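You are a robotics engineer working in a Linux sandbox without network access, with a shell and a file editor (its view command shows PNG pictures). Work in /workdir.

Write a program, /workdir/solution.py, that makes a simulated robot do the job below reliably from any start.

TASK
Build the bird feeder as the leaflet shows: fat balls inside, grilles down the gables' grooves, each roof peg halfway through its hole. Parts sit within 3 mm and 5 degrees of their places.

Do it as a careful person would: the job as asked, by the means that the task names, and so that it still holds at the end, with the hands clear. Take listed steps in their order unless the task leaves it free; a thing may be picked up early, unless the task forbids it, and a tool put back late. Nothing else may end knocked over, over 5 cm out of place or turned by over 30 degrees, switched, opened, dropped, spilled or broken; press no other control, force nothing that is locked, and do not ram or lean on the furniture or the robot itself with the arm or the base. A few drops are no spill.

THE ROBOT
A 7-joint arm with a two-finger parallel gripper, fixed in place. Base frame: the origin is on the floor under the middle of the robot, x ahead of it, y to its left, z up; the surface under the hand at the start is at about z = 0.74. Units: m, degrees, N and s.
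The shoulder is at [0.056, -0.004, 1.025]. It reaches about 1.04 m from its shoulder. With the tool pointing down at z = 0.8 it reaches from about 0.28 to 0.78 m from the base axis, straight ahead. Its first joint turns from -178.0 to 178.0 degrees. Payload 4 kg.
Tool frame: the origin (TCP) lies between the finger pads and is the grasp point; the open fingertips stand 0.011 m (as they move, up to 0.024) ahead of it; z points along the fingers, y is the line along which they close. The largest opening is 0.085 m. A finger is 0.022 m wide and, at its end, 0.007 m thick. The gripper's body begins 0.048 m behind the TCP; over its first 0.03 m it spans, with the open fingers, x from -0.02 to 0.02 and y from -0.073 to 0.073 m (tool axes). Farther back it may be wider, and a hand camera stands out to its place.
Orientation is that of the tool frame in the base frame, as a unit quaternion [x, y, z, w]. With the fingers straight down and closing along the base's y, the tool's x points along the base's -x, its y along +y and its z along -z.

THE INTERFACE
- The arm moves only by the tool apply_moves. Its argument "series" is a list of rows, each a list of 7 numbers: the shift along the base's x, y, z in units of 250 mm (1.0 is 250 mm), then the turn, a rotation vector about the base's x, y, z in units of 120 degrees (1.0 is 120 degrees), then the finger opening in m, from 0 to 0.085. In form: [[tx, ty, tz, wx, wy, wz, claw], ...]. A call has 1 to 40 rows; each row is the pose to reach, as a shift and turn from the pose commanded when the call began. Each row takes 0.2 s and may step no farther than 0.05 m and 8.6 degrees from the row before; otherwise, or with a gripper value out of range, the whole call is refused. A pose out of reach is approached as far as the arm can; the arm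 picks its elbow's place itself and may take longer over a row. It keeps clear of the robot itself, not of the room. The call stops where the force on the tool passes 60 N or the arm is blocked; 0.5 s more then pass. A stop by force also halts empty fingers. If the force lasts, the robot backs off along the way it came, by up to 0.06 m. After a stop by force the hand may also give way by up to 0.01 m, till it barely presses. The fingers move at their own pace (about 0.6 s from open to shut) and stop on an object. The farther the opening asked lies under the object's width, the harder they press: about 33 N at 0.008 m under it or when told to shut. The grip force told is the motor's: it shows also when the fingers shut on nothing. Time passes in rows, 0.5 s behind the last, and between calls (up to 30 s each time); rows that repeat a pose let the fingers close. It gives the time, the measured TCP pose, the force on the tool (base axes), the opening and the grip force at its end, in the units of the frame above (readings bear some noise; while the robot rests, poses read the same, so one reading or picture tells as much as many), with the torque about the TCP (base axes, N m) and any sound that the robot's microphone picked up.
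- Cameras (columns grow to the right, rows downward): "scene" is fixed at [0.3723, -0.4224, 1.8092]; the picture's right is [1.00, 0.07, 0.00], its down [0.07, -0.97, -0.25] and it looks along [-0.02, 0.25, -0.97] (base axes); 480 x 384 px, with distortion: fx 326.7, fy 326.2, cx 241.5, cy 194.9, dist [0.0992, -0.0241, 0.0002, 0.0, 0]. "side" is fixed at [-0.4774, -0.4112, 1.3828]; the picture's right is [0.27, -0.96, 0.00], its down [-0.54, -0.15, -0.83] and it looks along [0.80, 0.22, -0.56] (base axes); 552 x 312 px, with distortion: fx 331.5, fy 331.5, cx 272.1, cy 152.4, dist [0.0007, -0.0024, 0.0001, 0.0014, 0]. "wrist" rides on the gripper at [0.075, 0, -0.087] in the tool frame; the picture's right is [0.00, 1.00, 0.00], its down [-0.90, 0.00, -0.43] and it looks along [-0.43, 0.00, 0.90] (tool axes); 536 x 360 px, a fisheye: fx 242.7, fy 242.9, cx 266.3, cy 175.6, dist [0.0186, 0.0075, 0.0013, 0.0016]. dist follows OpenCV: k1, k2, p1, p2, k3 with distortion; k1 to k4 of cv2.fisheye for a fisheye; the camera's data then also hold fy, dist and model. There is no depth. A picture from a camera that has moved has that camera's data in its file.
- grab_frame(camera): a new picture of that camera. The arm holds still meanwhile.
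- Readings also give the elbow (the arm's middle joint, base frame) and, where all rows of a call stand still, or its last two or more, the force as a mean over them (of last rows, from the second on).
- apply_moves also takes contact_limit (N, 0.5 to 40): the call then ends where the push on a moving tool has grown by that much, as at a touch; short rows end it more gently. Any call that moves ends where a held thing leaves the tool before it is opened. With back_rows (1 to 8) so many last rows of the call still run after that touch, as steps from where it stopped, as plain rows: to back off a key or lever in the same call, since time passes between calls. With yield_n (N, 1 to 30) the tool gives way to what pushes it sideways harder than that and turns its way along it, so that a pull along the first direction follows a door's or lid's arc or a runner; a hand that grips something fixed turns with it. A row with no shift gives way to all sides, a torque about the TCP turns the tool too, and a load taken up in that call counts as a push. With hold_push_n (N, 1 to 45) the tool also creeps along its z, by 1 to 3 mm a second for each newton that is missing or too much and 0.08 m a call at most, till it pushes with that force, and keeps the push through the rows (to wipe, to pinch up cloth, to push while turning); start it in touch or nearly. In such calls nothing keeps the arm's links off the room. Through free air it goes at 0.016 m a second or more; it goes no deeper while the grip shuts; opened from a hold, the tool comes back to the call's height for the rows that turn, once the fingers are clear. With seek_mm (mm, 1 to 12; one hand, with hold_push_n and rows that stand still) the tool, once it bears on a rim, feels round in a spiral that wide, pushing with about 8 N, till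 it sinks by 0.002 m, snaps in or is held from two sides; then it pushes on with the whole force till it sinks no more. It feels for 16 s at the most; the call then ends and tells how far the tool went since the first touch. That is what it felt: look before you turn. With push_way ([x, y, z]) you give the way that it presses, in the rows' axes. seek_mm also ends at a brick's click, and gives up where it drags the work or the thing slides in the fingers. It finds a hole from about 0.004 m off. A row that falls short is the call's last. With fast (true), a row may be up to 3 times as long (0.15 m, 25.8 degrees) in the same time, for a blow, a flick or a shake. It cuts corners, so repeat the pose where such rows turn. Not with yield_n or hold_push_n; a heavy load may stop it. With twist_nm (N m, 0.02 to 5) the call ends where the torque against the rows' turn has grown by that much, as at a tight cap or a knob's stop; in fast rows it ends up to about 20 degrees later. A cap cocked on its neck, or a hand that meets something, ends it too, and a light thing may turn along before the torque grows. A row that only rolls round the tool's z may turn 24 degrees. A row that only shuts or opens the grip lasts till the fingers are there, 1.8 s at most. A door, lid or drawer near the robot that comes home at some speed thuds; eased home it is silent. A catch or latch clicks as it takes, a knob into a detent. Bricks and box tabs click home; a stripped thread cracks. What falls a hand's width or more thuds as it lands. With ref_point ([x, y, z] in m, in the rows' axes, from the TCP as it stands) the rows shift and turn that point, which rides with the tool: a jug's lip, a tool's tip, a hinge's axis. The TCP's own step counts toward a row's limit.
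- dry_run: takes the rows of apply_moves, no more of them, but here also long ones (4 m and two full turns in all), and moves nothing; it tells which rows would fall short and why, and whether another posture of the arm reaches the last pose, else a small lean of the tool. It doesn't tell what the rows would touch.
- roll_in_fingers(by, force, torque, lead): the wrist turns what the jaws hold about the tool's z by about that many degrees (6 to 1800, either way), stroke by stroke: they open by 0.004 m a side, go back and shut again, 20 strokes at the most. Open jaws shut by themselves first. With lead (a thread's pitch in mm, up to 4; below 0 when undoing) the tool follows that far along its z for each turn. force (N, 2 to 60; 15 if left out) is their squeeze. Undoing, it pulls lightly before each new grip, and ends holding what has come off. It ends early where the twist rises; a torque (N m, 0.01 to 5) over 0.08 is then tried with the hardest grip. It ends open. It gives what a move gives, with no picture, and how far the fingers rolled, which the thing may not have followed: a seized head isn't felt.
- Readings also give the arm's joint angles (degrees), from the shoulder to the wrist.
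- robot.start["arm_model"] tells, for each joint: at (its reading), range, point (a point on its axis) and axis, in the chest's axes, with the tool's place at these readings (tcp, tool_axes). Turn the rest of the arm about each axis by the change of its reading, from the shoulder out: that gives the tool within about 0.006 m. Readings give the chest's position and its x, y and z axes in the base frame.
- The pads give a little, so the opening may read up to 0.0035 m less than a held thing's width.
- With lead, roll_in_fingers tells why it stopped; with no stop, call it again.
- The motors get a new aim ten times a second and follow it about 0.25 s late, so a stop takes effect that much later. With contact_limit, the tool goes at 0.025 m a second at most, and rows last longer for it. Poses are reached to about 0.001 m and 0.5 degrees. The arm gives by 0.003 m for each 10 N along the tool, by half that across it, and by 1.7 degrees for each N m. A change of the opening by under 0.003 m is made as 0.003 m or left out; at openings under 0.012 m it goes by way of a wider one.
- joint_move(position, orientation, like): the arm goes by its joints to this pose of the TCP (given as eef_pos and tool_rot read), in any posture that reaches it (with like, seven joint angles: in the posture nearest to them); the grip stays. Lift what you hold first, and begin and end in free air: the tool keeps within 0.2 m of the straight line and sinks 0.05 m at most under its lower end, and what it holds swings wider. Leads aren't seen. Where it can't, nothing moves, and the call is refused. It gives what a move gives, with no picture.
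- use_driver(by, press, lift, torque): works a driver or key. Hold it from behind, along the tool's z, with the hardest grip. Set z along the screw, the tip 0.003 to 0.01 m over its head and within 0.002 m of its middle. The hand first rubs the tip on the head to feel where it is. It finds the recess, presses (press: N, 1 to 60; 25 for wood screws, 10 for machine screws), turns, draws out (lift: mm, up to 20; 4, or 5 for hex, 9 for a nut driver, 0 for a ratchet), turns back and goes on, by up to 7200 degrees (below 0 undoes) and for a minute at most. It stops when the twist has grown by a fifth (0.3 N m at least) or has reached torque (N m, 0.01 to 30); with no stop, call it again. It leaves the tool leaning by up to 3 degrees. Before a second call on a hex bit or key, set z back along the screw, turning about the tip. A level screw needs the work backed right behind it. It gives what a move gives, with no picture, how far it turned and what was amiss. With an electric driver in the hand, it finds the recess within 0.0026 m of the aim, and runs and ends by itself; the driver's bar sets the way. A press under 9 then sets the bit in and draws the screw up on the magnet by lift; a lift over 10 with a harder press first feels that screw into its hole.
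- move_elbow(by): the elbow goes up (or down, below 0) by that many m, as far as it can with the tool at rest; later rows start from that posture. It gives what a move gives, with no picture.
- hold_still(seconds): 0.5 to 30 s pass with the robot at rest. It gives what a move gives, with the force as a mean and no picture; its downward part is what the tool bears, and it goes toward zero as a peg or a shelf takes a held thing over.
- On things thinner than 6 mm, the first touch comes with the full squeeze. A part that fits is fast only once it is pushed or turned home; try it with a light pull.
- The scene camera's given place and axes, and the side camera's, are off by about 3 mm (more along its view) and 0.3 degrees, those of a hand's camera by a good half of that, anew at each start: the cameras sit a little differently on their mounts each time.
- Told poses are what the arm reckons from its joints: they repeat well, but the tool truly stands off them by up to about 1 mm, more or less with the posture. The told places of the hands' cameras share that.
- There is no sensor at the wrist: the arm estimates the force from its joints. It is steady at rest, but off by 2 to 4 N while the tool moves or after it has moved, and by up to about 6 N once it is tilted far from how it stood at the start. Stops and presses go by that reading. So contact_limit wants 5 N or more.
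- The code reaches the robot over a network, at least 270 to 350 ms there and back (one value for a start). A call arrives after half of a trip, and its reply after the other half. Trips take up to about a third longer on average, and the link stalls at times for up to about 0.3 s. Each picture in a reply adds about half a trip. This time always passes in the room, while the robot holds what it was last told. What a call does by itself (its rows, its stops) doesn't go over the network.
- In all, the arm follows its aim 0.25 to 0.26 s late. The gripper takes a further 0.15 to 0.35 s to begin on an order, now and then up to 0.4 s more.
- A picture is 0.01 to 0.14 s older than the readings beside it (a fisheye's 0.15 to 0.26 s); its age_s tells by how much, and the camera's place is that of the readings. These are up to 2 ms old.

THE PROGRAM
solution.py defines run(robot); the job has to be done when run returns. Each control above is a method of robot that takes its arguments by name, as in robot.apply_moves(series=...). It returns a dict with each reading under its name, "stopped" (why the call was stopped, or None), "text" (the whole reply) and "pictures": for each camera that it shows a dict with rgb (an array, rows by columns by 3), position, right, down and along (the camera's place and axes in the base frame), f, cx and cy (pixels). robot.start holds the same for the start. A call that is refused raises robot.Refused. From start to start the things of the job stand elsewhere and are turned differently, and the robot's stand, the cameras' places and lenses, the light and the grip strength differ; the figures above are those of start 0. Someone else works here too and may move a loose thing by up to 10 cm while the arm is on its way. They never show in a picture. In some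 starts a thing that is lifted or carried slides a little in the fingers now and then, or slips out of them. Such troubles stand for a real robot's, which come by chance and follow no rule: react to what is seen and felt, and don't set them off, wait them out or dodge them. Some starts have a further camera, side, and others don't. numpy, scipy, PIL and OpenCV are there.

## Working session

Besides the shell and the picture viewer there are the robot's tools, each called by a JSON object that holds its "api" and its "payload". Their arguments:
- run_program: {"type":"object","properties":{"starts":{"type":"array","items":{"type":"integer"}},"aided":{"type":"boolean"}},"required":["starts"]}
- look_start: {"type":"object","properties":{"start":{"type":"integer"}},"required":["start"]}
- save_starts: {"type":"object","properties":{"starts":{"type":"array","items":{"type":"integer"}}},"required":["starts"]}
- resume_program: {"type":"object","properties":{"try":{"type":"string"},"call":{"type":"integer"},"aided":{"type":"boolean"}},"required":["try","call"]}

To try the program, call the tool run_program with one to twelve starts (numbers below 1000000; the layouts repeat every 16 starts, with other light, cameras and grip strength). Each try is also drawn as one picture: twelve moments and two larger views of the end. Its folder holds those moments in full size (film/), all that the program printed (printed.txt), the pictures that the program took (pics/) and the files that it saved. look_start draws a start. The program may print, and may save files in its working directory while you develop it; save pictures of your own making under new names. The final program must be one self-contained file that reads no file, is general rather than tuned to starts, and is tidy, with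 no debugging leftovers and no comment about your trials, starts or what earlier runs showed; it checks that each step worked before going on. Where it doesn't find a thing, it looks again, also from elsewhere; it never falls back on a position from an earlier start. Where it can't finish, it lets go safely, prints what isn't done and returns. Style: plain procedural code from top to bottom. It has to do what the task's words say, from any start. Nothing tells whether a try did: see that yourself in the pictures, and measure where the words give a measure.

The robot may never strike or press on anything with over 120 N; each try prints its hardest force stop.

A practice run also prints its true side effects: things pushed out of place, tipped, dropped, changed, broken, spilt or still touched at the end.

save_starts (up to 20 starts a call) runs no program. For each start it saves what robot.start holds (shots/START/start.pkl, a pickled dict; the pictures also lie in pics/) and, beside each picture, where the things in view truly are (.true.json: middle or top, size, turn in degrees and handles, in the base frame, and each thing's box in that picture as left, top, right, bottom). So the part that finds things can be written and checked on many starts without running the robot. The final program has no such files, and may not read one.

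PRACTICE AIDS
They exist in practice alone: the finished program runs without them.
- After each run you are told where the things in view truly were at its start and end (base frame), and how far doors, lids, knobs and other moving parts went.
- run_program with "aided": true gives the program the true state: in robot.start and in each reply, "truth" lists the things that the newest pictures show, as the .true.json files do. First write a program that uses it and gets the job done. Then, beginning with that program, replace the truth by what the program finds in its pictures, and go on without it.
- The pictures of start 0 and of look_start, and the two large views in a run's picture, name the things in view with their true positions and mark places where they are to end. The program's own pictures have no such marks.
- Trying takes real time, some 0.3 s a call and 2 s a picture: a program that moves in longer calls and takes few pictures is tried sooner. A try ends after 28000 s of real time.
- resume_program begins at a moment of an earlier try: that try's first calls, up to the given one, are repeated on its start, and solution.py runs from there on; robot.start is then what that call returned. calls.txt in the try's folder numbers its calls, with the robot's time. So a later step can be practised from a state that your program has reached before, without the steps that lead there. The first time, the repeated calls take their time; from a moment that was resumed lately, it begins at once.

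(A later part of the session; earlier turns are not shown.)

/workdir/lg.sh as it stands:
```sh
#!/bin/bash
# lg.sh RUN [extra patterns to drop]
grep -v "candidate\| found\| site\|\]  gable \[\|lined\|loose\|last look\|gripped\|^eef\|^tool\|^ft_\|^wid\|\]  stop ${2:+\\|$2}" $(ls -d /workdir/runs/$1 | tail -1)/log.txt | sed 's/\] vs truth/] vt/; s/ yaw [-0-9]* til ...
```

```bash
cd /workdir; cat src/f_handle.py
```

```text
# ---------------------------------------------------------------- taking and fitting parts

FINGER_ROOM = np.array(list(product((-14, 0, 14), (-50, -40, 40, 50), (-25, -10, 5))))
SPOTS = sorted(product(range(-315, 330, 45), (-190, -135), (BOARD,)), key=lambda spot: abs(spot[0] + 60))
SPOTS += [(x, 0, 0) for x in (0, 45, -45)]


def standing_gables():
    gables = [part for part in S.parts if part.kind is GABLE and part.seat is not None]
    return sorted(gables, key=lambda gable: gable.seat[0, 3])


def seat_pose(kind, seat):
    """Where a seat is now: on the floor, between the gables or in one of them."""
    gables = standing_gables()
    if kind is PEG:
        gable = gables[int(seat[0, 3] > 0)]
        return gable.pose @ inv(gable.seat) @ seat
    if kind in (GRILLE, ROOF):
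        height = 100 if kind is GRILLE else 142
        left, right = (apply(inv(S.floor.pose) @ gable.pose, height * Z) for gable in gables)
        return S.floor.pose @ shift(*(left + right) / 2 - height * Z) @ turn(z=bearing(right - left)) @ seat
    return S.floor.pose @ seat


def way_in(kind, seat):
    """For the last stretch: where the hand leaves the part, the way it goes there and where it waits before."""
    pose = seat_pose(kind, seat)
    way = pose[:3, 0] if kind is PEG else -S.floor.pose[:3, 2]
    end = shift(*-kind.short * way) @ pose
    wait = -23 * way + 22 * Z if kind is PEG else (-0.35 * seat[0, 3] * (kind is BALL), 0, kind.entry + 24)
    return end, way, shift(*wait) @ end


def tilt_of(T):
    return np.degrees(np.arccos(np.clip(-T[2, 2], -1, 1)))


def best_spin(kind, pose, hold, opening, lifts, obstacles, extra=lambda T: 0, margin=1.0):
    """Of the equal ways to lay a hold on a part, the handiest one that keeps clear: its cost and its spin."""
    solids, best = hand_solids(opening), (np.inf, None)
    tools = [pose @ spin @ hold for spin in kind.spins]
    options = [(0.35 * tilt_of(T) + 0.02 * abs(angles_of(T)[0] - 270), T, spin)
               for T, spin in zip(tools, kind.spins) if tilt_of(T) < 66 and posture(T)]
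    for cost, T, spin in sorted(options, key=lambda option: option[0]):
        if cost > best[0]:
            break
        path = [T, T @ shift(z=-20), T @ shift(z=-45)] + [shift(*lift) @ T for lift in lifts]
        gap = clearance(T, solids, obstacles)
        if gap > margin and all(posture(P) and posture(shift(y=8) @ P) for P in path):
            gap = min([gap] + [clearance(P, solids, obstacles) for P in path[1:]])
            cost += 3 * max(0, 7 - gap) + 40 * max(0, 1 - gap) + extra(T)
            if gap > margin and cost < best[0]:
                best = cost, spin
    return best


def best_landing(kind, seat, hold, obstacles):
    """The cost and spin of the handiest way to seat a part with this hold."""
    end, way, wait = way_in(kind, seat)
    lifts = [(wait - end)[:3, 3], -(kind.entry + 5) * way, -0.5 * kind.entry * way]
    return best_spin(kind, end, hold.tool, hold.width + 7, lifts, obstacles)


def ways_to_take(part, holds, obstacles, views, margin):
    """Those of some grasps by which the hand can take a part from a pose. One that has failed costs more."""
    def risk(T):
        failed = sum(np.exp(-(norm(turn_between(T, tried)) / 25) ** 2) for tried in part.tried)
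        return 30 * failed + (60 * clutter(views, apply(T, FINGER_ROOM)) if part.kind is BALL and views else 0)

    plans = []
    for hold, gape in product(holds, (part.kind.gape, part.kind.gape / 2)):
        opening = min(85, hold.width + gape)
        cost, spin = best_spin(part.kind, part.pose, hold.tool, opening, [35 * Z], obstacles, risk, margin)
        if spin is not None:
            cost += hold.cost + 1.5 * (part.kind.gape - gape)
            plans.append(Record(cost=cost, hold=hold, spin=spin, opening=opening))
    return plans


def plan_grasp(part, seat, views):
    """The handiest grasp that both takes a part and sets it on a seat, or None."""
    obstacles = surroundings(part)
    plans = ways_to_take(part, part.kind.grasps, obstacles, views, 1.0)
    totals = [plan.cost + best_landing(part.kind, seat, plan.hold, obstacles)[0] for plan in plans]
    return plans[np.argmin(totals)] if min(totals, default=np.inf) < np.inf else None


def holding():
    return abs(S.width - S.hold.width) < 5 and S.width > 1.2 and S.reply["finger_force"] > 3


def take(part, plan):
    """Grips a part as planned and lifts it clear."""
    kind, others = part.kind, blockers(part)
    part.tried.append(part.pose @ plan.spin @ plan.hold.tool)
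    travel(part.tried[-1] @ shift(z=-45), plan.opening)
    pose, support = fit(kind, part.pose, [look()], (0.7, 0.7, 0.5, 0.2, 0.2, 0.4), None, others, NARROW)
    note('last look', difference(part.pose, pose), round(support, 2), off(kind, pose))
    if 0 < support < 0.3:
        part.tried.pop()
        raise Trouble(f"the {kind.name} has moved")
    tool = pose @ plan.spin @ plan.hold.tool
    if move(tool, pace=5, contact_limit=8) and norm((S.tool - tool)[:3, 3]) > 2.5:
        move(S.aim @ shift(z=-45), pace=10)
        raise Trouble(f"the hand met something on its way to the {kind.name}")
    move(opening=plan.hold.width - kind.squeeze)
    move(rest=1)
    S.held, S.hold, part.pose = part, plan.hold, pose @ plan.spin
    part.home = part.pose if part.seat is None else part.home
    S.grip = S.grip_taken = shift(*(inv(S.tool) @ tool)[:3, 3] * (1, 0, 1)) @ inv(plan.hold.tool)
    note('gripped', round(S.width, 1), S.reply['finger_force'], difference(S.tool, tool))
    if not holding():
        let_go(plan.opening)
        lose(part, f"the fingers missed the {kind.name}")
    part.tried, part.doubted, part.looks = [], [], 0
    rise, part.seat = 35 + (kind.entry if part.seat is not None else 0), None
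    stopped = move(shift(z=rise) @ S.aim, pace=6)
    if stopped:
        raise Trouble(stopped)


def let_go(opening):
    """Opens the fingers and draws them off the part."""
    move(opening=opening)
    move(rest=1)
    S.held = None
    move(S.aim @ shift(z=-20), S.aim @ shift(z=-45), pace=8)


def check_grip(view):
    """Measures how the held part sits in the fingers now. Gives whether it has slid or turned since the last look."""
    kind, tool, others = S.held.kind, tool_of(view), blockers(S.held)
    shown, whole = (len(visible_edges(kind, tool @ S.grip, view, screens)[0]) for screens in (others, []))
    if shown < 0.7 * whole:
        note('   unseen', kind.name, shown, whole)
        return False
    pose, support = fit(kind, tool @ S.grip_taken, [view], np.add(kind.play, 0.01), tool, others, NARROW)
    slid, better = best_fit(kind, tool @ S.grip, [view], others, kind.sliding, tool, 14) if kind.sliding else (pose, 0)
    note('grip', difference(S.grip_taken, inv(tool) @ pose), round(support, 2), difference(S.grip_taken, inv(tool) @ slid), round(better, 2), off(kind, pose))
    if better > 1.15 * support + 0.03:
        pose, support, S.grip_taken = slid, better, inv(tool) @ slid
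    if not holding() or (kind.sliding and support < 0.25):
        raise Trouble(f"the {kind.name} isn't in the fingers as it was")
    before, S.grip = S.grip, inv(tool) @ pose
    change = difference(before, S.grip)
    return norm(change[:3]) > 3 or norm(change[3:]) > 2.5


def swung(angle):
    """The grip of a grille that has swung by so much between the finger pads."""
    return shift(z=11) @ turn(y=angle) @ shift(z=-11) @ S.grip_taken


def swing_seen(view):
    """How far the grille has swung, told by where a gable's green begins beyond its lower corner."""
    angles = np.arange(-8, 12, 0.25)
    corners = np.array([apply(tool_of(view) @ swung(angle), (84, 0, -40)) for angle in angles])
    green = sample(colour_map(view, "green"), project(view, corners)[0][None])[0]
    note('   swing', angles[np.argmax(np.r_[green[:-1] > 0.5, True])], ''.join(str(int(9 * g)) for g in green[::2]))
    return angles[np.argmax(np.r_[green[:-1] > 0.5, True])]


def show_corner(level, gable, felt):
    """The camera sees a held grille only edge on, so its corner is shown against the top of a gable. A corner that
    is off tells of a swing or, once the lower edge has been felt, of a slide along it. Gives how far it was off."""
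    hover, total = shift(*apply(gable.pose, (-4, 0, 175)) - apply(level, (84, 0, -40))) @ level, 0
    for _ in range(4):
        travel(hover @ inv(S.grip))
        angle = swing_seen(look())
        S.grip = S.grip_taken = S.grip_taken @ shift(1.35 * angle) if felt else swung(angle)
        total += angle
        note('   swung', difference(inv(GRILLE.grasps[0].tool), S.grip), off(GRILLE, S.tool @ S.grip))
        if not holding() or tilt_of(level @ inv(S.grip)) > 22:
            break
        if abs(angle) < 3.5:
            return abs(total)
    raise Trouble("the grille isn't in the fingers as it was")


def feel_edge(level, gable):
    """Touches the grille's lower edge on a gable's top, before and behind the pads, to learn how it hangs."""
    top, sunk = apply(gable.pose, 142 * Z), []
    for x in (3, 53):
        touch = shift(*top - apply(level, (x, 0, -40))) @ level @ inv(S.grip)
        travel(shift(z=25) @ touch)
        if not advance(touch, -Z, 15, 1.5, 6):
            raise Trouble("the grille isn't in the fingers as it was")
        sunk.append(-40 - apply(inv(S.tool @ S.grip), top)[2])
        move(shift(z=25) @ S.aim, pace=6)
    swing = np.degrees((sunk[1] - sunk[0]) / 50)
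    note('   felt', np.array(sunk), round(swing, 1))
    S.grip = S.grip_taken = S.grip_taken @ shift(28, 0, -40 - np.mean(sunk)) @ turn(y=swing) @ shift(-28, 0, 40)


def measure_hang(level, doubtful):
    """Measures how the grille hangs in the fingers: by sight and, if it may have slid, by touch as well."""
    gable = max(standing_gables(), key=lambda gable: (inv(level) @ gable.pose)[0, 3])
    if show_corner(level, gable, False) > 1.5 or doubtful:
        feel_edge(level, gable)
        show_corner(level, gable, True)
        S.hold = Record(tool=inv(S.grip), width=S.hold.width)


def floor_now(views):
    """The floor's pose as the views show it, or as it was if they show too little of it."""
    others = [planes - (0, 0, 0, 3) for planes in blockers(S.floor)]
    samples = sum(len(visible_edges(FLOOR, S.floor_measured, view, others)[0]) for view in views)
    if samples < 60:
        return S.floor.pose
    pose, support = fit(FLOOR, S.floor_measured, views, (0.8, 0.8, 0.3, 0.04, 0.04, 0.3), None, others, (3.5,) + NARROW)
    note('site', difference(S.floor_measured, pose), round(support, 2), samples)
    if support > 0.4:
        return pose
    pose, better = best_fit(FLOOR, pose, views, others, (25, 25, 0.3, 0.04, 0.04, 6), tries=20)
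    note('   site again', difference(S.floor_measured, pose), round(better, 2))
    if samples < 150 or better < max(0.5, 1.5 * support):
        return S.floor.pose
    S.floor_measured = pose
    return pose


def check_site(views):
    """Measures the floor and the standing gables afresh; what is fitted already goes along with the floor."""
    S.floor.pose = floor_now(views)
    for part in S.parts:
        if part.seat is not None:
            part.pose = S.floor.pose @ part.seat
    for gable in standing_gables():
        spread = (0.6, 0.6, 0.4, 0.05, 0.15, 0.4)
        pose, support = fit(GABLE, gable.pose, views, spread, gable.pose, blockers(gable), NARROW)
        note('   gable', difference(gable.pose, pose), round(support, 2))
        if support > 0.3:
            gable.pose = pose


def line_up(target, tip, way):
    """Brings the tool to a pose so closely that the tip, given in the tool's frame, is on its line."""
    stopped = move(target, pace=4, contact_limit=8)
    for _ in range(4):
        miss, twist = apply(target, tip) - apply(S.tool, tip), turn_between(S.tool, target) @ way
        miss, twist = miss - (miss @ way) * way, twist * (abs(twist) > 0.2) * (S.held.kind in (PERCH, GRILLE, ROOF))
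        if stopped or (norm(miss) < 0.35 and not twist):
            break
        stopped = move(nudge(S.aim, 0.7 * np.r_[miss, twist * way]))
    return stopped


def first_steps(kind, end, way, camera):
    """The poses by which a part gets its first hold. A long part dips one corner in, wiggles it outward into its
    place and is then levelled. A peg leans its gable over a little and circles till that drops onto it."""
    lead = kind.lead_in
    if kind is PEG:
        radii = np.sqrt(np.linspace(0, 1, 50)) * 1.7
        spiral = [(4, r * np.cos(15 * r), r * np.sin(15 * r)) for r in radii]
        return [end @ shift(depth - kind.entry, u, v) for depth, u, v in [(-2, 0, 0)] + spiral + [(4, 0, 0)]]
    if lead is None:
        return [shift(*-(kind.entry - depth) * way) @ end for depth in (-1.5, min(6, kind.entry - 1))]
    pivot = shift(*np.multiply(lead.corner, (np.sign(apply(inv(end), camera)[0]), 1, 1)))
    side = np.sign(pivot[0, 3])
    wiggles = [(out, lead.wiggle * (-1) ** k) for k, out in enumerate(np.linspace(-3.5, -1, 5)) if lead.wiggle]
    places = [(-lead.margin, 0, -2, lead.tilt)]
    places += [(out, across, lead.depth, lead.tilt) for out, across in [(-lead.margin, 0)] + wiggles + [(lead.push, 0)]]
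    places += [(lead.push, 0, lead.depth, 0), (0, 0, lead.depth, 0)]
    return [end @ shift(side * out, across, kind.entry - depth) @ pivot @ turn(y=side * tilt) @ inv(pivot)
            for out, across, depth, tilt in places]


def leaning_pose(gable, views):
    """A standing gable's pose in the views, free to lean along the floor."""
    return best_fit(GABLE, gable.pose, views, blockers(gable), (0.4, 0.4, 0.3, 0.1, 2, 0.3))[0]


def gable_gives_way(view, seat):
    """Whether a peg pushes its gable over instead of going into it."""
    gable = standing_gables()[int(seat[0, 3] > 0)]
    pose = leaning_pose(gable, [view])
    note('   gives', apply(inv(gable.pose) @ pose, 125 * Z) - 125 * Z, off(GABLE, pose))
    return apply(inv(gable.pose) @ pose, 125 * Z)[0] > 2.5


def advance(goal, way, beyond, pace, limit):
    """Goes along a way till the tool is so far beyond a goal, or meets something. Gives why it stopped short."""
    left = (goal - S.tool)[:3, 3] @ way + beyond
    return move(shift(*left * way) @ S.aim, pace=pace, contact_limit=limit) if left > 1 else None


def put(part, seat):
    """Carries the held part to its seat, feels it in and lets go."""
    kind = part.kind
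    spin = best_landing(kind, seat, S.hold, surroundings())[1]
    if spin is None:
        raise Trouble(f"the {kind.name} can't be fitted as it is held")
    shifted, allowed = True, 0 if kind is PEG else 3
    for attempt, (u, v) in enumerate(kind.pecks):
        end, way, wait = way_in(kind, seat)
        if kind is GRILLE:
            measure_hang(end @ spin, attempt > 0)
        if attempt == 0 or kind is GRILLE:
            travel(wait @ spin @ inv(S.grip))
            check_grip(look())
        if shifted or attempt % 5 == 0 or kind is GRILLE:
            move(shift(*-(kind.entry + 5) * way) @ end @ spin @ inv(S.grip), pace=5, contact_limit=8)
            view = look()
            check_grip(view)
            check_site([view])
            end, way, _ = way_in(kind, seat)
        end, hold = end @ (shift(0, u, v) if kind is PEG else shift(u, v)), spin @ inv(S.grip)
        steps = [pose @ hold for pose in first_steps(kind, end, way, (end @ hold @ MOUNT)[:3, 3])]
        tip = apply(inv(hold), kind.tip)
        stopped = line_up(steps[0], tip, way)
        note('   lined', apply(inv(end) @ S.tool, tip) - kind.tip, turn_between(steps[0], S.tool))
        lag = shift(*(S.aim - steps[0])[:3, 3])
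        stopped = stopped or move(*[lag @ step for step in steps[1:]], pace=1.5, contact_limit=8 if kind is PEG else 6)
        shifted = False
        if not stopped:
            view = look()
            shifted = swing_seen(view) > 3 if kind is GRILLE else check_grip(view)
            shifted = shifted or (kind is PEG and gable_gives_way(view, seat))
        if not (stopped or shifted):
            advance(end @ hold, way, -4, 3, 9) or advance(end @ hold, way, 8 if kind is PEG else 4, 1, 6)
        left = (end @ hold - S.tool)[:3, 3] @ way
        note('put', attempt, round(left, 2), apply(inv(end) @ S.tool, tip) - kind.tip, turn_between(end @ hold, S.tool), S.reply['ft_force'], bool(stopped), shifted)
        if not holding():
            raise Trouble(f"the {kind.name} left the fingers")
        allowed += 4 * (left < kind.entry - 4 and kind is not PEG)
        if left < min(allowed, max(3, kind.entry - 4), 15) and not shifted:
            if kind is PEG:
                move(shift(*min(0, left + 1) * way) @ S.aim, pace=2)
            part.pose, part.seat, part.looks = plainest(kind, S.tool @ S.grip), seat, 0
            let_go(S.hold.width + 7)
            return
        move(shift(*-(kind.entry + 4 - left) * way) @ S.aim, pace=4)
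    raise Trouble(f"the {kind.name} doesn't go in")


def put_back(part):
    """Sets the held part down where it lay before. A grille that has swung levels itself on the board."""
    hold = S.hold.tool if part.kind is GRILLE else inv(S.grip)
    spin = best_spin(part.kind, part.home, hold, min(85, S.hold.width + 7), [34 * Z], surroundings(),
                     lambda T: 0.2 * norm(turn_between(T, S.aim)))[1]
    part.pose = part.home if spin is None else part.home @ spin
    home = part.pose @ hold
    above = risen(shift(z=34) @ home, surroundings())
    travel(above)
    for u, v in 2 * PECKS[:14]:
        move(shift(u, v) @ above, pace=6)
        advance(home, -Z, 2, 2, 7)
        if part.kind not in (GABLE, GRILLE) or (S.tool - home)[2, 3] < 8:
            break
    let_go(S.hold.width + part.kind.gape)


def free_stands(part, obstacles):
    """Free poses in which a part can be set down: in a rack of its kind, on the board or on the feeder's floor."""
    kind = part.kind
    slots = [other.slot for other in S.parts if other.kind is kind and other.slot is not None]
    others = [other for other in S.parts if other is not part and other.pose is not None]
    for pose, slot, yaw in product(kind.in_rack, slots, (0, 180)):
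        T = slot @ turn(z=yaw) @ pose
        above = shift(z=4 if pose[2, 2] < 1 else 30) @ T
        if clearance(above, kind.hulls, obstacles) > 2 and overlap(kind, T, others) < 0.2:
            yield T
    for stand in kind.stands:
        points = apply(stand, kind.shape.points)
        centred = shift(*-(points.min(axis=0) + points.max(axis=0))[:2] / 2, 2 - points[:, 2].min()) @ stand
        poses = (shift(*spot) @ centred for spot in SPOTS)
        yield from islice((T for T in poses if clearance(shift(z=12) @ T, kind.hulls, obstacles) > 11), 5)


def plan_regrasp(part, seat, views):
    """How to take a part that lies awkwardly and where to set it down, so that a few more moves get it to its seat."""
    kind, obstacles = part.kind, surroundings(part)
    holds = kind.grasps + kind.regrasps
    plans, stands = ways_to_take(part, holds, obstacles, views, -2.5), list(free_stands(part, obstacles))
    if not plans or not stands:
        return None, None
    landings = [[best_spin(kind, stand, hold.tool, min(85, hold.width + kind.gape), [40 * Z], obstacles)
                 for hold in holds] for stand in stands]
    costs = np.array([[cost for cost, _ in row] for row in landings])
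    to_seat = [best_landing(kind, seat, hold, obstacles)[0] for hold in kind.grasps]
    once_held = seating = np.r_[to_seat, np.full(len(kind.regrasps), np.inf)]
    for _ in range(3):
        from_stand = (costs + [hold.cost for hold in holds] + once_held).min(axis=1)
        by_stand = costs + from_stand[:, None] + 80
        once_held = np.minimum(seating, by_stand.min(axis=0))
    columns = [next(k for k, hold in enumerate(holds) if hold is plan.hold) for plan in plans]
    totals = by_stand[:, columns] + [plan.cost for plan in plans]
    row, choice = np.unravel_index(totals.argmin(), totals.shape)
    if totals.min() == np.inf:
        return None, None
    note('regrasp', round(totals.min()), len(plans), len(stands), len(holds))
    return plans[choice], stands[row] @ landings[row][columns[choice]][1]


def set_aside(part, seat, views):
    """Moves a part that can't go straight to its seat to a better place."""
    plan, stand = plan_regrasp(part, seat, views)
    if plan is None and part.looks % 3 == 0:
        lose(part, f"there is no way to grip the {part.kind.name}")
    if plan is None:
        raise Trouble(f"there is no way to grip the {part.kind.name}")
    note('stand', p6(stand), plan.hold.width, round(plan.cost, 1), angles_of(part.pose @ plan.spin @ plan.hold.tool), angles_of(stand @ plan.hold.tool))
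    take(part, plan)
    travel(shift(z=40) @ stand @ inv(S.grip))
    check_grip(look())
    part.home = stand
    put_back(part)


def misfit(part):
    """How far a part is off its seat, in mm and degrees. Ways in which its hole or grooves hold it count for less."""
    seat = seat_pose(PEG, part.seat) if part.kind is PEG else S.floor.pose @ part.seat
    free = {"roof peg": (1, 0.5, 0.3), "grille": (0.6, 1, 1)}.get(part.kind.name, 1)
    twins = [np.eye(4)] + [turn(z=180)] * (part.kind is not GABLE)
    angle = min(norm(turn_between(plainest(part.kind, seat @ twin), part.pose)) for twin in twins)
    return norm((seat - part.pose)[:3, 3] * free), angle


def peg_depths(part):
    """How far a peg is beyond halfway, reckoned from its hole as that stands now and from the floor."""
    return np.array([(inv(seat) @ part.pose)[0, 3] for seat in (seat_pose(PEG, part.seat), S.floor.pose @ part.seat)])


def upright_tool(place):
    """The nearer of the two tool poses at a place that point down and close across its x axis."""
    tools = [place @ facing(heading) for heading in (0, 180)]
    return min(tools, key=lambda T: (not posture(T), norm(turn_between(T, S.aim))))


def push_peg(part, by):
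    """Pushes a started peg on by so many mm with the shut fingers."""
    goal = seat_pose(PEG, part.seat) @ shift(peg_depths(part)[0] + by)
    way, tool = goal[:3, 0], upright_tool(goal @ shift(-part.standoff, 0, fingertip(0) - 2.5))
    start = shift(*-(by + 8) * way) @ tool
    travel(shift(z=40) @ start, opening=0)
    move(rest=2)
    if not move(start, pace=5, contact_limit=8):
        move(tool, pace=1.5, contact_limit=9, rest=2)
    note('pushed', round(by, 1), round(part.standoff, 1), difference(S.tool, tool), S.reply['ft_force'])
    part.pose = plainest(PEG, goal @ shift(max(-by, (S.tool - tool)[:3, 3] @ way)))
    part.looks, part.pushes = 0, part.pushes + 1
    move(shift(*-8 * way) @ S.aim, shift(*45 * Z - 8 * way) @ S.aim, pace=8)


def draw_peg(part, by):
    """Draws a peg that has gone too far back by its outer end."""
    hole = seat_pose(PEG, part.seat)
    tool = upright_tool(hole @ shift(-21.5, 0, fingertip(10) - 3.2))
    travel(shift(z=40) @ tool, opening=22)
    if not move(tool, pace=5, contact_limit=8):
        move(opening=10 - PEG.squeeze)
        move(rest=1)
        move(shift(*-by * hole[:3, 0]) @ S.aim, pace=1.5, contact_limit=12)
        part.pose = shift(*(S.tool - tool)[:3, 3] @ hole[:3, 0] * hole[:3, 0]) @ part.pose
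    note('drawn', round(by, 1), difference(S.tool, tool), S.width, S.reply['ft_force'])
    let_go(22)
```

```bash
cd /workdir; ./lg.sh 038_start2210 "joints\|elbow\|swing\|swung" | cut -c1-130 | awk 'NR>28' | head -150
```

```text
[92/31] plan 1.8 [359.79 -0.  0.02] 20
[100/32] DROP grille 2 24 [-300.71 -34.32 118.7]
[100/32] TROUBLE forced drop
[114/37] located grille [-274.33 -60.14 31.  -0.35 63. -168.36] 0.6 0.58 vs truth [0.7 1.8 1.] t 44
[114/37] TROUBLE there is no way to grip the grille
[119/39] located grille [-269.3 -84.29 15.4 -0.01 -0.  -0.12] 0.65 0.69 vs truth [3.8 6.7 -0.6] t 2
[119/39] TROUBLE there is no way to grip the grille
[124/41] located grille [-274.94 -61.24 29.28 0.77 -64.87 167.58] 0.61 0.55 vs truth [0.1 0.7 -0.7] t 44
[124/41] regrasp 176 15 3 42
[124/41] stand [-272.83 -34.91 16.  -0.  -0. 179.91] 4 90.7 [359.68 -0.62 42.32] [359.91 0.  0.]
[131/42]  off aim [-0.97 -3.95 -1.11 -0.91 0.34 0.32] 8.0
[132/42]  off aim [-1.07 -3.95 -1.11 -0.91 0.34 0.32] 8.0
[133/42] TROUBLE the fingers missed the grille
[146/47] located grille [-275.81 -83.75 15.54 0.  -0.  -0.07] 0.59 0.5 vs truth [-2.7 7.2 -0.5] t 2
[146/47] TROUBLE there is no way to grip the grille
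[151/49] located grille [-275.26 -62.92 29.51 -0.23 164.69 71.64] 0.59 0.68 vs truth [-0.2 -2. -0.5] t 44
[151/49] regrasp 125 24 5 42
[151/49] stand [-272.83 -34.91 16.  -0.  -0. 179.91] 4 40.0 [180.16 -0.48 -47.02] [359.91 0.  0.]
[159/50] TROUBLE the fingers missed the grille
[209/70] located grille [-274.48 -84.34 21.6  0.38 0.16 -0.69] 0.45 0.45 vs truth [-1.4 6.6 5.6] t 1
[209/70] plan 1.9 [359.31 -0.16 0.38] 20
[213/71] TROUBLE the hand met something on its way to the grille
[227/76] located grille [-252.37 -59.91 17.09 -5.34 -163.19 -66.61] 0.49 0.48 vs truth [23.7 1.1 -12.9] t 44
[227/76] TROUBLE there is no way to grip the grille
[234/78] located grille [-272.64 -83.76 15.43 -0.01 -0.04 -0.43] 0.48 0.61 vs truth [1.5 6.2 -0.6] t 1
[234/78] TROUBLE there is no way to grip the grille
[239/80] located grille [-252.74 -58.77 16.81 -1.69 -171.89 -52.84] 0.46 0.45 vs truth [23.3 2.2 -13.2] t 44
[239/80] TROUBLE there is no way to grip the grille
[244/82] located grille [-273.4 -85.09 15.83 -0.01 -0.03 -2.6] 0.5 0.49 vs truth [0.7 4.9 -0.2] t 1
[244/82] regrasp 225 5 6 42
[244/82] stand [-272.83 -34.91 16.  -0.  -0. 179.91] 4 139.4 [177.4 -0.03 0.01] [359.91 0.  0.]
[248/83] TROUBLE the hand met something on its way to the grille
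[253/85] located grille [-248.48 -60.34 21.79 -5.32 -161.49 -56.24] 0.35 0.34 vs truth [27.6 0.6 -8.2] t 44
[253/85] TROUBLE the grille isn't where it was
[266/90] located grille [-278.21 -84.61 16.41 0.01 0.04 -1.62] 0.43 0.44 vs truth [-4.1 6.4 0.4] t 1
[266/90] TROUBLE there is no way to grip the grille
[278/95] located grille [-275.45 -60.58 30.55 0.98 -61.82 168.74] 0.57 0.59 vs truth [0.6 0.4 0.5] t 44
[278/95] TROUBLE there is no way to grip the grille
[283/97] located grille [-274.13 -88.42 17.07 -0.01 -0.  -0.94] 0.51 0.6 vs truth [-0. 2.5 1.1] t 1
[283/97] TROUBLE there is no way to grip the grille
[288/99] located grille [-276.14 -60.77 29.72 0.78 -64.02 167.79] 0.62 0.58 vs truth [-0.1 0.2 -0.3] t 44
[288/99] TROUBLE there is no way to grip the grille
[293/101] located grille [-283.42 -87.95 28.95 3.94 -8.13 -0.78] 0.73 0.72 vs truth [-9.3 3. 13.] t 1
[293/101] TROUBLE there is no way to grip the grille
[298/103] located grille [-275.73 -61.07 30.39 0.32 -66.58 167.06] 0.56 0.53 vs truth [0.3 -0.1 0.4] t 44
[298/103] TROUBLE there is no way to grip the grille
[325/115] located grille [-271.82 -91.04 16.04 0.01 -0.06 -4.36] 0.36 0.39 vs truth [2.3 -0.1 0.] t 1
[325/115] TROUBLE the grille isn't where it was
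[354/127] located grille [-123.42 -6.3 -41.4 78.78 -99.75 -37.35] 0.63 0.0 vs truth [152.6 54.7 -71.4] t 44
[354/127] TROUBLE there is no way to grip the grille
[359/129] located grille [-286.88 -63.28 -13.52 9.42 88.5 -152.79] 0.43 0.38 vs truth [-12.8 27.7 -29.5] t 1
[359/129] regrasp 165 12 13 42
[359/129] stand [-272.83 -34.91 16.  -0.  -0. 179.91] 4 79.3 [363.67 8.32 59.84] [359.91 0.  0.]
[364/130] TROUBLE the hand met something on its way to the grille
[370/132] located grille [-127.39 -5.33 -20.09 69.89 -70.28 -66.51] 0.56 0.61 vs truth [148.7 55.6 -50.1] t 43
[370/132] TROUBLE there is no way to grip the grille
[375/134] located grille [-289.34 -68.44 -21.26 -3.76 -125.4 126.26] 0.38 0.38 vs truth [-15.2 21.5 -37.3] t 0
[375/134] TROUBLE the grille isn't where it was
[387/139] located grille [-129.22 17.43 -25.07 61.53 -68.18 -67.77] 0.63 0.42 vs truth [146.8 78.4 -55.1] t 43
[387/139] TROUBLE there is no way to grip the grille
[434/159] located grille [-272.83 -90.92 15.9  0.01 -0.  -0.23] 0.46 0.4 vs truth [1.3 -1. -0.1] t 0
[434/159] plan 2.7 [179.77 -0. -0.01] 20
[438/160]  off aim [-1.12 4.47 0.29 0.85 0.18 -0.37] 8.0
[438/160] TROUBLE the hand met something on its way to the grille
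[439/160]  off aim [-1.52 4.48 0.69 0.85 0.35 -0.37] 8.0
[440/160]  off aim [-1.68 5.11 0.5 0.65 0.32 -0.27] 2.0
[470/173]  off aim [1.8 0.53 -0.9 -0.23 0.11 -0.22] 2.0
[478/176]  off aim [-1.4 -0.68 1.36 0.21 -0.12 -0.] 2.0
[485/180] located grille [-274.08 -89.63 17.45 2.67 -0.13 0.02] 0.57 0.55 vs truth [0. 1.3 1.5] t 2
[485/180] plan 5.3 [360.02 0.13 2.67] 20
[489/181] TROUBLE the hand met something on its way to the grille
[520/193] located grille [-128.82 -0.21 -22.66 -69.26 -69.38 69.33] 0.68 0.54 vs truth [149.2 60.8 -52.7] t 44
[520/193] TROUBLE there is no way to grip the grille
[525/195] located grille [-128.42 -0.41 -23.19 -69.34 -69.27 69.2] 0.68 0.64 vs truth [149.6 60.5 -53.2] t 44
[525/195] TROUBLE there is no way to grip the grille
[527/195]  off aim [0.98 0.41 -1.72 -0.3 0.13 -0.06] 2.0
[530/197] located grille [-273.93 -90.91 18.06 0.  0.  -0.55] 0.51 0.54 vs truth [0.2 0.1 2.1] t 2
[530/197] plan 32.7 [179.45 0. -0.] 20
[534/198]  off aim [-1.38 3.8 -0.01 0.76 -0. -0.22] 8.0
[534/198] TROUBLE the hand met something on its way to the grille
[535/198]  off aim [-1.58 3.7 -0.31 0.76 -0. -0.22] 8.0
[536/198]  off aim [-1.28 3.78 -0.6 0.86 0.16 -0.39] 2.0
[539/200] located grille [-128.91 0.01 -21. -69.29 -69.18 69.2] 0.67 0.67 vs truth [149.2 61. -51.] t 44
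[539/200] TROUBLE there is no way to grip the grille
[539/200] FAILED grille Trouble(Trouble('there is no way to grip the grille'))
[540/200] ===== grille [0. -31. 40.] call 540 real 1689 cpu 486 clock 1560.2
[587/220] located grille [-282.35 -92.15 17.23 0.  -0.  -0.12] 0.42 0.43 vs truth [-8.2 -1.2 1.2] t 2
[587/220] plan 33.2 [359.88 0.  0.] 20
[591/221]  off aim [-1.81 4.74 0.57 1.12 0.56 -0.17] 8.0
[591/221] TROUBLE the hand met something on its way to the grille
[592/221]  off aim [-1.61 4.84 0.07 1.12 0.56 -0.17] 8.0
[593/221]  off aim [-1.37 5.04 0.51 -0.31 -0.72 0.05] 2.0
[639/241] located grille [-274.68 -89.6 17.49 3.05 0.53 -0.41] 0.57 0.55 vs truth [-0.6 1.4 1.5] t 2
[639/241] plan 56.3 [179.86 10.53 -3.06] 20
[643/242] TROUBLE the hand met something on its way to the grille
[691/262] located grille [-273.9 -91.27 17.84 0.  -0.  -0.33] 0.55 0.54 vs truth [0.2 -0.3 1.8] t 2
[691/262] plan 57.8 [359.67 10.  0.] 20
[695/263] TROUBLE the hand met something on its way to the grille
[697/263]  off aim [0.35 2.76 0.66 -0.43 -0.58 -0.31] 2.0
[744/283] located grille [-280.92 -92.17 16.96 0.01 -0.  -1.08] 0.41 0.42 vs truth [-6.8 -1.2 1.] t 2
[744/283] plan 87.4 [178.92 -0. -0.01] 20
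[748/284] TROUBLE the hand met something on its way to the grille
[750/284]  off aim [-0.34 4.22 -0.6 0.49 0.16 -0.43] 2.0
[796/304] located grille [-273.82 -91.19 17.54 -0.02 -0.01 0.8] 0.51 0.58 vs truth [0.3 -0.2 1.5] t 2
[796/304] plan 88.7 [360.8 0.01 -0.02] 20
[800/305] TROUBLE the hand met something on its way to the grille
[802/305]  off aim [-0.59 3.4 0.33 -0.29 -0.12 -0.08] 2.0
[849/325] located grille [-274.51 -91.07 17.89 0.01 -0.  -0.23] 0.55 0.54 vs truth [-0.4 -0.1 1.9] t 2
[849/325] plan 112.3 [179.77 10. -0.01] 20
[853/326]  off aim [-0.39 4.72 -0.45 0.39 -0.12 -0.5] 8.0
[853/326] TROUBLE the hand met something on its way to the grille
[854/326]  off aim [-0.79 4.92 0.05 0.39 -0.12 -0.42] 8.0
[855/326]  off aim [-0.44 4.22 -0.4 0.49 -0.16 -0.43] 2.0
[900/346] located grille [-281.34 -95.17 14.94 0.  0.  -3.39] 0.39 0.42 vs truth [-7.2 -4.2 -1.1] t 2
[900/346] plan 111.1 [356.61 10.  0.] 20
[904/347] TROUBLE the hand met something on its way to the grille
[933/359] located grille [-96.77 -107.3  1.84 -127.53 0.51 0.18] 0.43 0.4 vs truth [177.3 -16.3 -14.2] t 2
[933/359] plan 39.0 [354.61 6.67 52.64] 12.0
[942/360] TROUBLE the fingers missed the grille
[992/380] located grille [-291.75 -95.58 13.45 0.01 0.  -0.23] 0.47 0.48 vs truth [-17.6 -4.6 -2.5] t 2
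[992/380] plan 143.0 [179.77 0. -0.01] 20
[996/381]  off aim [-0.94 4.25 0.12 0.69 0.39 0.25] 8.0
[996/381] TROUBLE the hand met something on its way to the grille
[997/381]  off aim [-0.44 4.15 0.32 0.69 0.39 0.25] 8.0
[998/381]  off aim [-1.34 4.9 0.2 0.81 0.32 0.06] 2.0
[1045/401] located grille [-295.65 -90.19 18.22 0.02 0.  -0.82] 0.41 0.47 vs truth [-21.5 0.8 2.2] t 2
[1045/401] plan 143.9 [359.18 -0.  0.02] 20
[1049/402] TROUBLE the hand met something on its way to the grille
[1051/402]  off aim [-0.22 2.68 -0.41 -0.14 -0.31 0.08] 2.0
[1097/422] located grille [-310.07 -89.71 17.64 -0.01 -0.  -0.69] 0.36 0.35 vs truth [-36. 1.3 1.6] t 2
[1097/422] TROUBLE the grille isn't where it was
[1125/434] located grille [-274.66 -63.68 28.76 -0.86 -162.81 -75.05] 0.54 0.55 vs truth [0.4 -2.7 -1.2] t 44
[1125/434] plan 44.6 [359.4 -1.01 49.49] 20
[1130/435] TROUBLE the hand met something on its way to the grille
[1180/455] located grille [-274.74 -61.44 30.07 -0.35 -166.79 -67.47] 0.56 0.61 vs truth [0.3 -0.5 0.1] t 44
[1180/455] plan 70.1 [359.76 -0.17 44.05] 20
[1185/456]  off aim [-2.43 -2.33 -2.15 -0.08 0.1 0.5] 8.0
[1185/456] TROUBLE the hand met something on its way to the grille
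[1187/456]  off aim [-2.55 -1.94 -2.45 0.47 0.04 0.37] 2.0
[1199/461] located grille [-274.46 -60.25 31.01 0.12 -168.73 -62.15] 0.59 0.55 vs truth [0.6 0.7 1.] t 44
[1199/461] regrasp 141 20 3 42
[1199/461] stand [-272.83 -34.91 16.  -0.  -0. 179.91] 4 55.5 [180.08 0.16 -40.45] [359.91 0.  0.]
[1200/461]  no way [0. -170. 270.] [270. -0. 0.] [-274.12 -122.11 103.59] [180.08 0.16 -40.45] True True 188.3574545908044 31.5981
[1200/461] TROUBLE no free way
[1205/463] located grille [-274.87 -61.4 28.98 -0.81 -167.33 -65.45] 0.61 0.55 vs truth [0.2 -0.4 -1.] t 44
[1205/463] regrasp 258 15 3 42
[1205/463] stand [-272.83 -34.91 16.  -0.  -0. 179.91] 4 172.3 [179.44 0.54 -42.72] [359.91 0.  0.]
[1206/463]  no way [0. -170. 270.] [270. -0. 0.] [-324.68 -125.78 99.46] [179.44 0.54 -42.72] True True 188.3574545908044 13.27844
[1206/463] TROUBLE no free way
[1212/465] located grille [-274.76 -61.38 30.36 -0.42 -166.85 -67.2] 0.57 0.54 vs truth [0.3 -0.4 0.4] t 44
```

```bash
cd /workdir; for s in 2200 2201 2202 2204 2205 2206 2209 2210 2211; do echo "== $s"; ./lg.sh 038_start$s "joints" | sed -n '/===== roof/,$p' | grep "FAKE\|put\|TROUBLE\|FAILED\|FITTED" | cut -c1-110; done; grep -l "joints" runs/0[23]*/log.txt | head -20
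```

```text
== 2200
[215/63] FAKE roof -1.3
[228/66] put 0 36.94 [-0.92 -0.05 36.94] [0.05 0.09 -0.04] [0.4, -1.2, -0.1] True False
[238/67] put 1 0.84 [0.18 0.48 0.84] [0.05 0.09 -0.04] [0.4, -1.0, 0.5] False False
[245/69] FITTED roof 0.9 0.1 TRUE [-2. -0.6 118.] t 0 floor [-0.6 -0.6 0.]
== 2201
[212/63] FAKE roof 1.3
[229/66] put 0 36.7 [-0.13 -1.24 36.7] [-0.12 0.12 -0.08] [-0.3, -1.6, 2.5] True False
[236/66] put 1 36.8 [0.57 -0.34 36.8] [-0.12 0.12 -0.08] [-0.2, -1.0, 2.2] True False
[244/67] put 2 31.0 [0.08 0.08 31.01] [-0.04 0.52 -0.16] [1.5, -0.3, 4.1] False True
[249/68] put 3 37.16 [-0.21 0.01 37.16] [-0.13 0.19 -0.16] [0.3, -0.4, 1.2] True False
[253/69] put 4 30.76 [-0.13 -0.14 30.76] [0.03 0.68 -0.15] [0.3, -0.9, 3.2] False True
[260/70] put 5 38.19 [-0.04 -0.02 38.16] [-0.05 0.78 -0.07] [-0.1, -0.5, 1.7] True False
[265/71] put 6 24.79 [-0.1 0.15 24.76] [-0.06 0.93 0.02] [-0.1, 0.9, 1.5] False False
[269/72] put 7 28.45 [-0.38 0.51 28.42] [0.1 0.69 -0.02] [-0.2, -1.1, 2.3] False True
[279/74] put 8 29.35 [-0.14 -0.24 29.29] [0.36 0.8 -0.36] [1.1, -0.7, 5.7] False True
[280/74] TROUBLE the roof doesn't go in
[307/80] put 0 0.61 [0.41 0.25 0.61] [-0.03 0.09 0.02] [0.7, -0.4, 0.7] False False
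[315/82] FITTED roof 1.1 0.1 TRUE [2.1 -2.7 118.] t 0 floor [1.1 -2.7 0.]
== 2202
[318/103] FAKE roof 1.8
[333/107] put 0 28.78 [-0.27 0.3 28.78] [-0.05 0.48 0.1] [-2.9, 0.8, 2.1] False True
[343/109] put 1 28.35 [-0.1 0.62 28.34] [-0.09 0.38 0.09] [-1.9, 0.3, 0.6] False True
[350/110] put 2 37.53 [-0.02 0.21 37.52] [0.28 0.09 0.21] [-2.3, 0.4, 0.3] True False
[356/110] put 3 37.43 [-0.18 -0.12 37.43] [0.2 0. 0.2] [-1.5, -1.1, -0.2] True False
[366/111] put 4 1.53 [-0.67 0.78 1.53] [0.21 0. 0.04] [-2.2, 1.1, -0.5] False False
[373/113] FITTED roof 0.8 0.2 TRUE [2.2 -2. 118.] t 0 floor [2.2 -3. 0.]
== 2204
[220/63] FAKE roof 1.8
[237/66] put 0 36.75 [0.05 -0.38 36.75] [0.42 -0.13 -0.16] [-0.3, 1.4, 0.4] True False
[241/66] put 1 36.55 [-0.1 0.16 36.55] [0.06 -0.1 0.2] [-1.1, 1.4, 0.3] True False
[245/66] put 2 36.65 [-0.04 -0.19 36.65] [0.06 -0.1 0.2] [-1.2, 1.1, 0.9] True False
[249/66] put 3 36.65 [0.05 -0.55 36.65] [0.06 -0.1 0.2] [-0.4, 0.9, 1.2] True False
[257/67] put 4 30.45 [-0.02 0.54 30.45] [-0.02 -0.31 0.09] [-0.3, 1.5, 3.1] False True
[266/68] put 5 36.95 [0.06 -0.17 36.95] [0.05 -0.04 -0.16] [0.6, -0.4, -0.1] True False
[273/68] put 6 36.95 [0.69 -0.1 36.95] [0.05 -0.04 -0.16] [-1.2, 1.3, 0.4] True False
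[279/68] put 7 36.75 [0.14 0.32 36.75] [0.06 -0.04 0.2] [-0.3, 1.0, 0.6] True False
[286/68] put 8 36.85 [0.94 0.1 36.85] [0.22 0.02 0.41] [-0.4, -0.6, -0.3] True False
[287/68] TROUBLE the roof doesn't go in
[316/74] put 0 0.63 [-0.31 0.25 0.64] [0.04 -0.19 0.3] [-0.9, 0.6, 1.1] False False
[323/76] FITTED roof 0.3 0.4 TRUE [-1.7 -1.7 118.] t 0 floor [-1. -1. 0.]
== 2205
[214/61] FAKE roof 1.3
[218/62] TROUBLE the hand met something on its way to the roof
[244/68] put 0 0.58 [-0.59 0.06 0.57] [0.02 0.42 0.05] [0.4, 0.1, 1.2] False False
[252/70] FITTED roof 0.8 0.1 TRUE [0.8 0.1 118.] t 0 floor [0.1 -0.6 0.]
== 2206
[207/61] FAKE roof -1.8
[227/65] put 0 0.42 [0.72 0.11 0.42] [-0.13 -0.13 0.11] [-0.1, -0.8, -0.4] False False
[234/67] FITTED roof 0.8 0.1 TRUE [1.4 -0.7 118.] t 0 floor [2.1 -1.5 0.]
== 2209
[219/61] FAKE roof 5.0
[236/64] put 0 36.39 [0.05 -1.51 36.39] [0.27 -0.13 -0.1] [0.1, -0.4, 0.7] True False
[239/64] put 1 36.29 [-0.16 -0.27 36.29] [0.21 0.02 0.01] [0.8, 0.5, -0.1] True False
[245/64] put 2 36.49 [-0.1 -0.2 36.49] [0.21 0.02 0.01] [-0.1, -0.3, 0.0] True False
[252/64] put 3 36.59 [-0.01 -0.69 36.59] [0.21 0.02 0.01] [-0.8, 0.2, 0.1] True False
[255/64] put 4 36.29 [0.18 -0.06 36.29] [0.21 0.02 0.01] [-1.3, -0.4, -0.3] True False
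[260/65] put 5 36.64 [-0.16 0.23 36.64] [0.08 0.17 0.] [0.0, -0.3, -0.1] True False
[263/65] put 6 36.54 [-0.09 -0.27 36.54] [0.08 0.17 0.] [0.0, -0.4, -0.7] True False
[266/65] put 7 36.55 [-0.29 -0.2 36.54] [0.08 0.17 0.] [0.2, 0.4, -0.2] True False
[270/65] put 8 36.54 [0.39 0.09 36.54] [0.08 0.17 0.] [-1.0, 0.3, -0.4] True False
[271/65] TROUBLE the roof doesn't go in
[303/71] put 0 0.7 [-0.27 0.39 0.7] [0.19 -0.06 0.02] [-0.4, 0.6, 0.9] False False
[310/73] FITTED roof 0.6 0.2 TRUE [1.8 1.6 118.] t 0 floor [1.8 1.6 0.]
== 2210
[1363/519] FAKE roof 5.0
[1378/522] put 0 36.86 [-0.12 -0.57 36.86] [-0.29 0.01 -0.12] [0.1, 2.8, -0.2] True False
[1383/522] put 1 36.76 [-0.12 0.1 36.76] [-0.13 0.01 0.04] [0.5, 3.2, 0.0] True False
[1390/522] put 2 36.76 [-0.66 0.24 36.76] [-0.05 0.09 0.29] [0.7, 0.7, -0.7] True False
[1397/522] put 3 36.75 [-0.08 0.24 36.75] [-0.05 -0.07 0.29] [1.5, 0.9, 0.6] True False
[1404/522] put 4 36.76 [-0.42 -0.02 36.76] [0.03 0.01 0.53] [-0.5, 3.3, -0.8] True False
[1413/523] put 5 36.99 [-0.02 1.22 36.99] [0.03 0.05 1.09] [1.7, 1.1, 0.3] True False
[1420/523] put 6 36.99 [-0.05 0.22 36.99] [0.02 -0.11 1.5] [-0.6, 3.7, 3.3] True False
[1427/523] put 7 36.89 [-0.71 -0.03 36.89] [-0.07 -0.2 4.01] [1.7, 1.6, 0.8] True False
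[1433/523] put 8 36.99 [-0.08 -0.28 36.99] [-0.21 -0.03 0.04] [0.1, 0.6, 2.4] True False
[1434/523] TROUBLE the roof doesn't go in
[1466/529] put 0 0.61 [-0.32 0.97 0.6] [-0. 0.06 -0.02] [0.8, 4.0, 2.9] False False
[1473/531] FITTED roof 1.5 0.2 TRUE [1.1 0.5 118.] t 0 floor [1. -0.5 0.]
== 2211
[599/177] FAKE roof -1.3
[614/180] put 0 36.3 [0.32 -0.21 36.31] [-0.17 0.36 0.19] [0.2, -2.6, -1.1] True False
[619/180] put 1 36.8 [-0.17 -0.04 36.81] [-0.11 0.21 0.19] [-2.1, -1.5, -1.3] True False
[626/180] put 2 36.9 [-0.38 0.54 36.91] [-0.07 0.32 0.19] [-0.2, -0.5, -0.5] True False
[634/181] put 3 1.1 [-0.79 0.05 1.11] [-0.07 0.32 0.04] [-1.5, -1.3, -2.0] False False
[641/183] FITTED roof 1.0 0.1 TRUE [-1.7 -2.1 118.] t 0 floor [-1. -2.8 0.]
runs/022_start322/log.txt
runs/022_start323/log.txt
runs/022_start324/log.txt
runs/022_start329/log.txt
runs/022_start331/log.txt
runs/022_start334/log.txt
runs/023_start403/log.txt
runs/023_start404/log.txt
runs/023_start405/log.txt
runs/023_start408/log.txt
runs/023_start409/log.txt
runs/023_start412/log.txt
runs/023_start414/log.txt
runs/024_start516/log.txt
runs/024_start521/log.txt
runs/024_start523/log.txt
runs/025_start609/log.txt
runs/025_start611/log.txt
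runs/025_start612/log.txt
runs/025_start613/log.txt
```

```bash
cd /workdir; cat mkresume.py; cat tail_log.py | head -80; cat build.py; ls runs/038_start2203 | head -20; grep -n "pecks\|PECKS" src/*.py
```

```text
"""mkresume.py RUN STEP: writes tail_resume.py, which restores the state before leaflet step STEP"""
import sys,pickle,base64,glob
d=sorted(glob.glob(f'runs/{sys.argv[1]}'))[-1];E=[]
with open(d+'/check.pkl','rb') as f:
    while True:
        try: E.append(pickle.load(f))
        except EOFError: break
e=[x for x in E if sum(p[2] is not None for p in x['parts'])==int(sys.argv[2])][0]
open('tail_resume.py','w').write(f'''
import base64, sys
def survey():
    e = pickle.loads(base64.b64decode({base64.b64encode(pickle.dumps(e))!r}))
    S.bench, S.mount_error, S.white, S.racks, S.opening = e['bench'], e['mount_error'], e['white'], e['racks'], e['opening']
    for p, (_, P, s) in zip(S.parts, e['parts']): p.pose, p.seat = P, s
    S.floor_measured = e.get('floor_measured', S.floor.pose)
    read(S.robot.hold_still(seconds=0.5)); S.aim = e['aim']; LOG.n = e['call'] + 1
    for p, h in zip(S.parts, e.get('homes') or [None] * 15): p.home = h
    for p, h in zip(S.parts, e.get('slots') or [None] * 15): p.slot = h
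    S.unexplored = []
    sys._getframe(1).f_locals['steps'][:] = LEAFLET[{sys.argv[3] if len(sys.argv)>3 else sys.argv[2]}:{sys.argv[4] if len(sys.argv)>4 else 14}]
    if {len(sys.argv)>4}: globals()['doubtful_steps'] = list
''')
print(d,'call',e['call'])


# ---- development logging
import pickle, time, traceback, os
np.set_printoptions(suppress=True, linewidth=220, precision=2)
def p6(T): return np.r_[T[:3, 3], Rotation.from_matrix(T[:3, :3]).as_rotvec(degrees=True)].round(2)
LOG = Record(n=0, last=None, t0=time.time(), pics=0, clock=0)
KINDS = {k.name: k for k in (FLOOR, GABLE, BALL, PERCH, PEG, SEED_CUP, NUT_CUP, GRILLE, ROOF)}
TRUE = {'floor': ('feeder floor', 0), 'gable': ('green gable', -62.5), 'fat ball': ('fat ball', 0), 'perch': ('long perch', 0), 'roof peg': ('short roof peg', 0),
        'sunflower seed cup': ('sunflower seed cup', 0), 'peanut cup': ('peanut cup', 0), 'grille': ('wire grille', 0), 'roof': ('red feeder roof', 10)}
def note(*a):
    with open('log.txt', 'a') as f: f.write(f'[{LOG.n}/{LOG.pics}] ' + ' '.join(str(x) for x in a).replace('  ', ' ').replace('  ', ' ').replace('[ ', '[').replace(' ]', ']') + '\n')
def true_of(kind, T):
    name, dz = TRUE[kind.name]
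    c = [(inv(S.bench) @ shift(*np.array(t['centre']) * 1000) @ turn(z=t['yaw']) @ shift(z=dz), t.get('tilt', 0)) for t in LOG.last or [] if t['name'] == name]
    return min(c, key=lambda P: norm((P[0] - T)[:3, 3])) if c else (None, None)
def off(kind, T):
    P, t = true_of(kind, T)
    return '' if P is None else f'vs truth {(T - P)[:3, 3].round(1)} yaw {wrap(bearing(T[:3, 0]) - bearing(P[:3, 0])):.0f} tilt {t}'
def true_seat(kind, T):
    P, t = true_of(kind, T); F, _ = true_of(FLOOR, np.eye(4))
    return '' if P is None else f'TRUE {P[:3, 3].round(1)} yaw {bearing(P[:3, 0]):.0f} tilt {t} floor {None if F is None else F[:3, 3].round(1)}'
def dump(name='log.pkl', **k):
    with open(name, 'ab') as f: pickle.dump(k, f)
def state():
    return dict(bench=S.bench, mount_error=S.mount_error, white=getattr(S, 'white', None), grip=getattr(S, 'grip', None), aim=S.aim, tool=S.tool, opening=S.opening, width=S.width,
                held=next((i for i, p in enumerate(S.parts) if p is S.held), None), parts=[(p.kind.name, p.pose, p.seat) for p in S.parts], homes=[p.home for p in S.parts], slots=[p.slot for p in S.parts], hold=getattr(S, 'hold', None), racks=S.racks, floor_measured=getattr(S, 'floor_measured', None))
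def checkpoint(kind, seat):
    note('=====', kind.name, seat[:3, 3], 'call', LOG.n, 'real', round(time.time() - LOG.t0), 'cpu', round(time.process_time()), 'clock', LOG.clock)
    dump('check.pkl', call=LOG.n, **state())
class Spy:
    def __init__(self, robot): self.robot = robot; self.start = robot.start; self.Refused = robot.Refused
    def __getattr__(self, name):
        def call(**k):
            r = getattr(self.robot, name)(**k); LOG.n += 1; LOG.clock = r.get('clock', LOG.clock)
            if name == 'grab_frame':
                pic = dict(r['pictures'][k['camera']]); pic['rgb'] = cv2.imencode('.png', pic['rgb'])[1]
                LOG.last = r.get('truth'); LOG.pics += 1
                dump(call=LOG.n, pic=pic, truth=r.get('truth'), **state())
            else:
                q = r.get('joint angles')
                if q is not None and (q[1] < -8 or abs(q[2]) > 85 or abs(q[6]) > 168 or q[5] < 8 or abs(q[4]) > 120 or q[3] > 144.5): note('   joints', q, p6(S.aim)[:3], angles_of(S.aim))
                extra = [l for l in r['text'].split('\n') if 'sound' in l.lower() or 'heard' in l.lower()]
                if extra or (r.get('stopped') and 'as much as was asked' not in r['stopped']): note('   !!', r.get('stopped'), extra and extra[0][:200], r['ft_force'])
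                elif r.get('stopped'): note('   stop', r['stopped'][:22], 'of', len(k['series']), 'limit', k.get('contact_limit'), r['ft_force'], r['ft_torque'])
            return r
        return call
real_run = run
def run(robot):
    try: real_run(Spy(robot))
    except Exception:
        note(traceback.format_exc()); print(traceback.format_exc()[-80:])
    note('END real', round(time.time() - LOG.t0), 'cpu', round(time.process_time()), 'clock', LOG.clock)
import sys,glob
s=''.join(open(f).read() for f in sorted(glob.glob('/workdir/src/*.py')))
for t in sys.argv[1:]: s+=open(f'/workdir/tail_{t}.py').read()
open('/workdir/solution.py','w').write(s); compile(s,'s','exec'); print(len(s.splitlines()),'lines')
calls.txt
check.pkl
film
film.png
log.pkl
log.txt
pics
printed.txt
solution.py
src/b_models.py:103:PECKS = np.array([0.35 * np.sqrt(k) * np.array([np.cos(2.4 * k), np.sin(2.4 * k)]) for k in range(18)])
src/b_models.py:112:    pecks are the offsets at which it is tried there; rack is what holds it on the board. To be taken anew it is
src/b_models.py:116:                  reach=420, rack=[], squeeze=9, gape=16, tip=np.zeros(3), lead_in=None, short=0, pecks=PECKS,
src/b_models.py:174:               play=(0.7, 0.5, 0.15, 0.1, 0.2, 0.3), sliding=(3, 0.5, 0.15, 0.1, 0.2, 0.3), pecks=3 * PECKS[:10])
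src/b_models.py:184:                 sides=((180, 15), (270, 25)), play=(0, 0.7, 0, 0.25, 0, 0.3), sliding=None, pecks=PECKS[:7],
src/b_models.py:192:               pecks=[(0.35 * k, 0) for k in (0, 2, -2, 4, -4, 1, -1, 3, -3)],
src/f_handle.py:297:    for attempt, (u, v) in enumerate(kind.pecks):
src/f_handle.py:348:    for u, v in 2 * PECKS[:14]:
```

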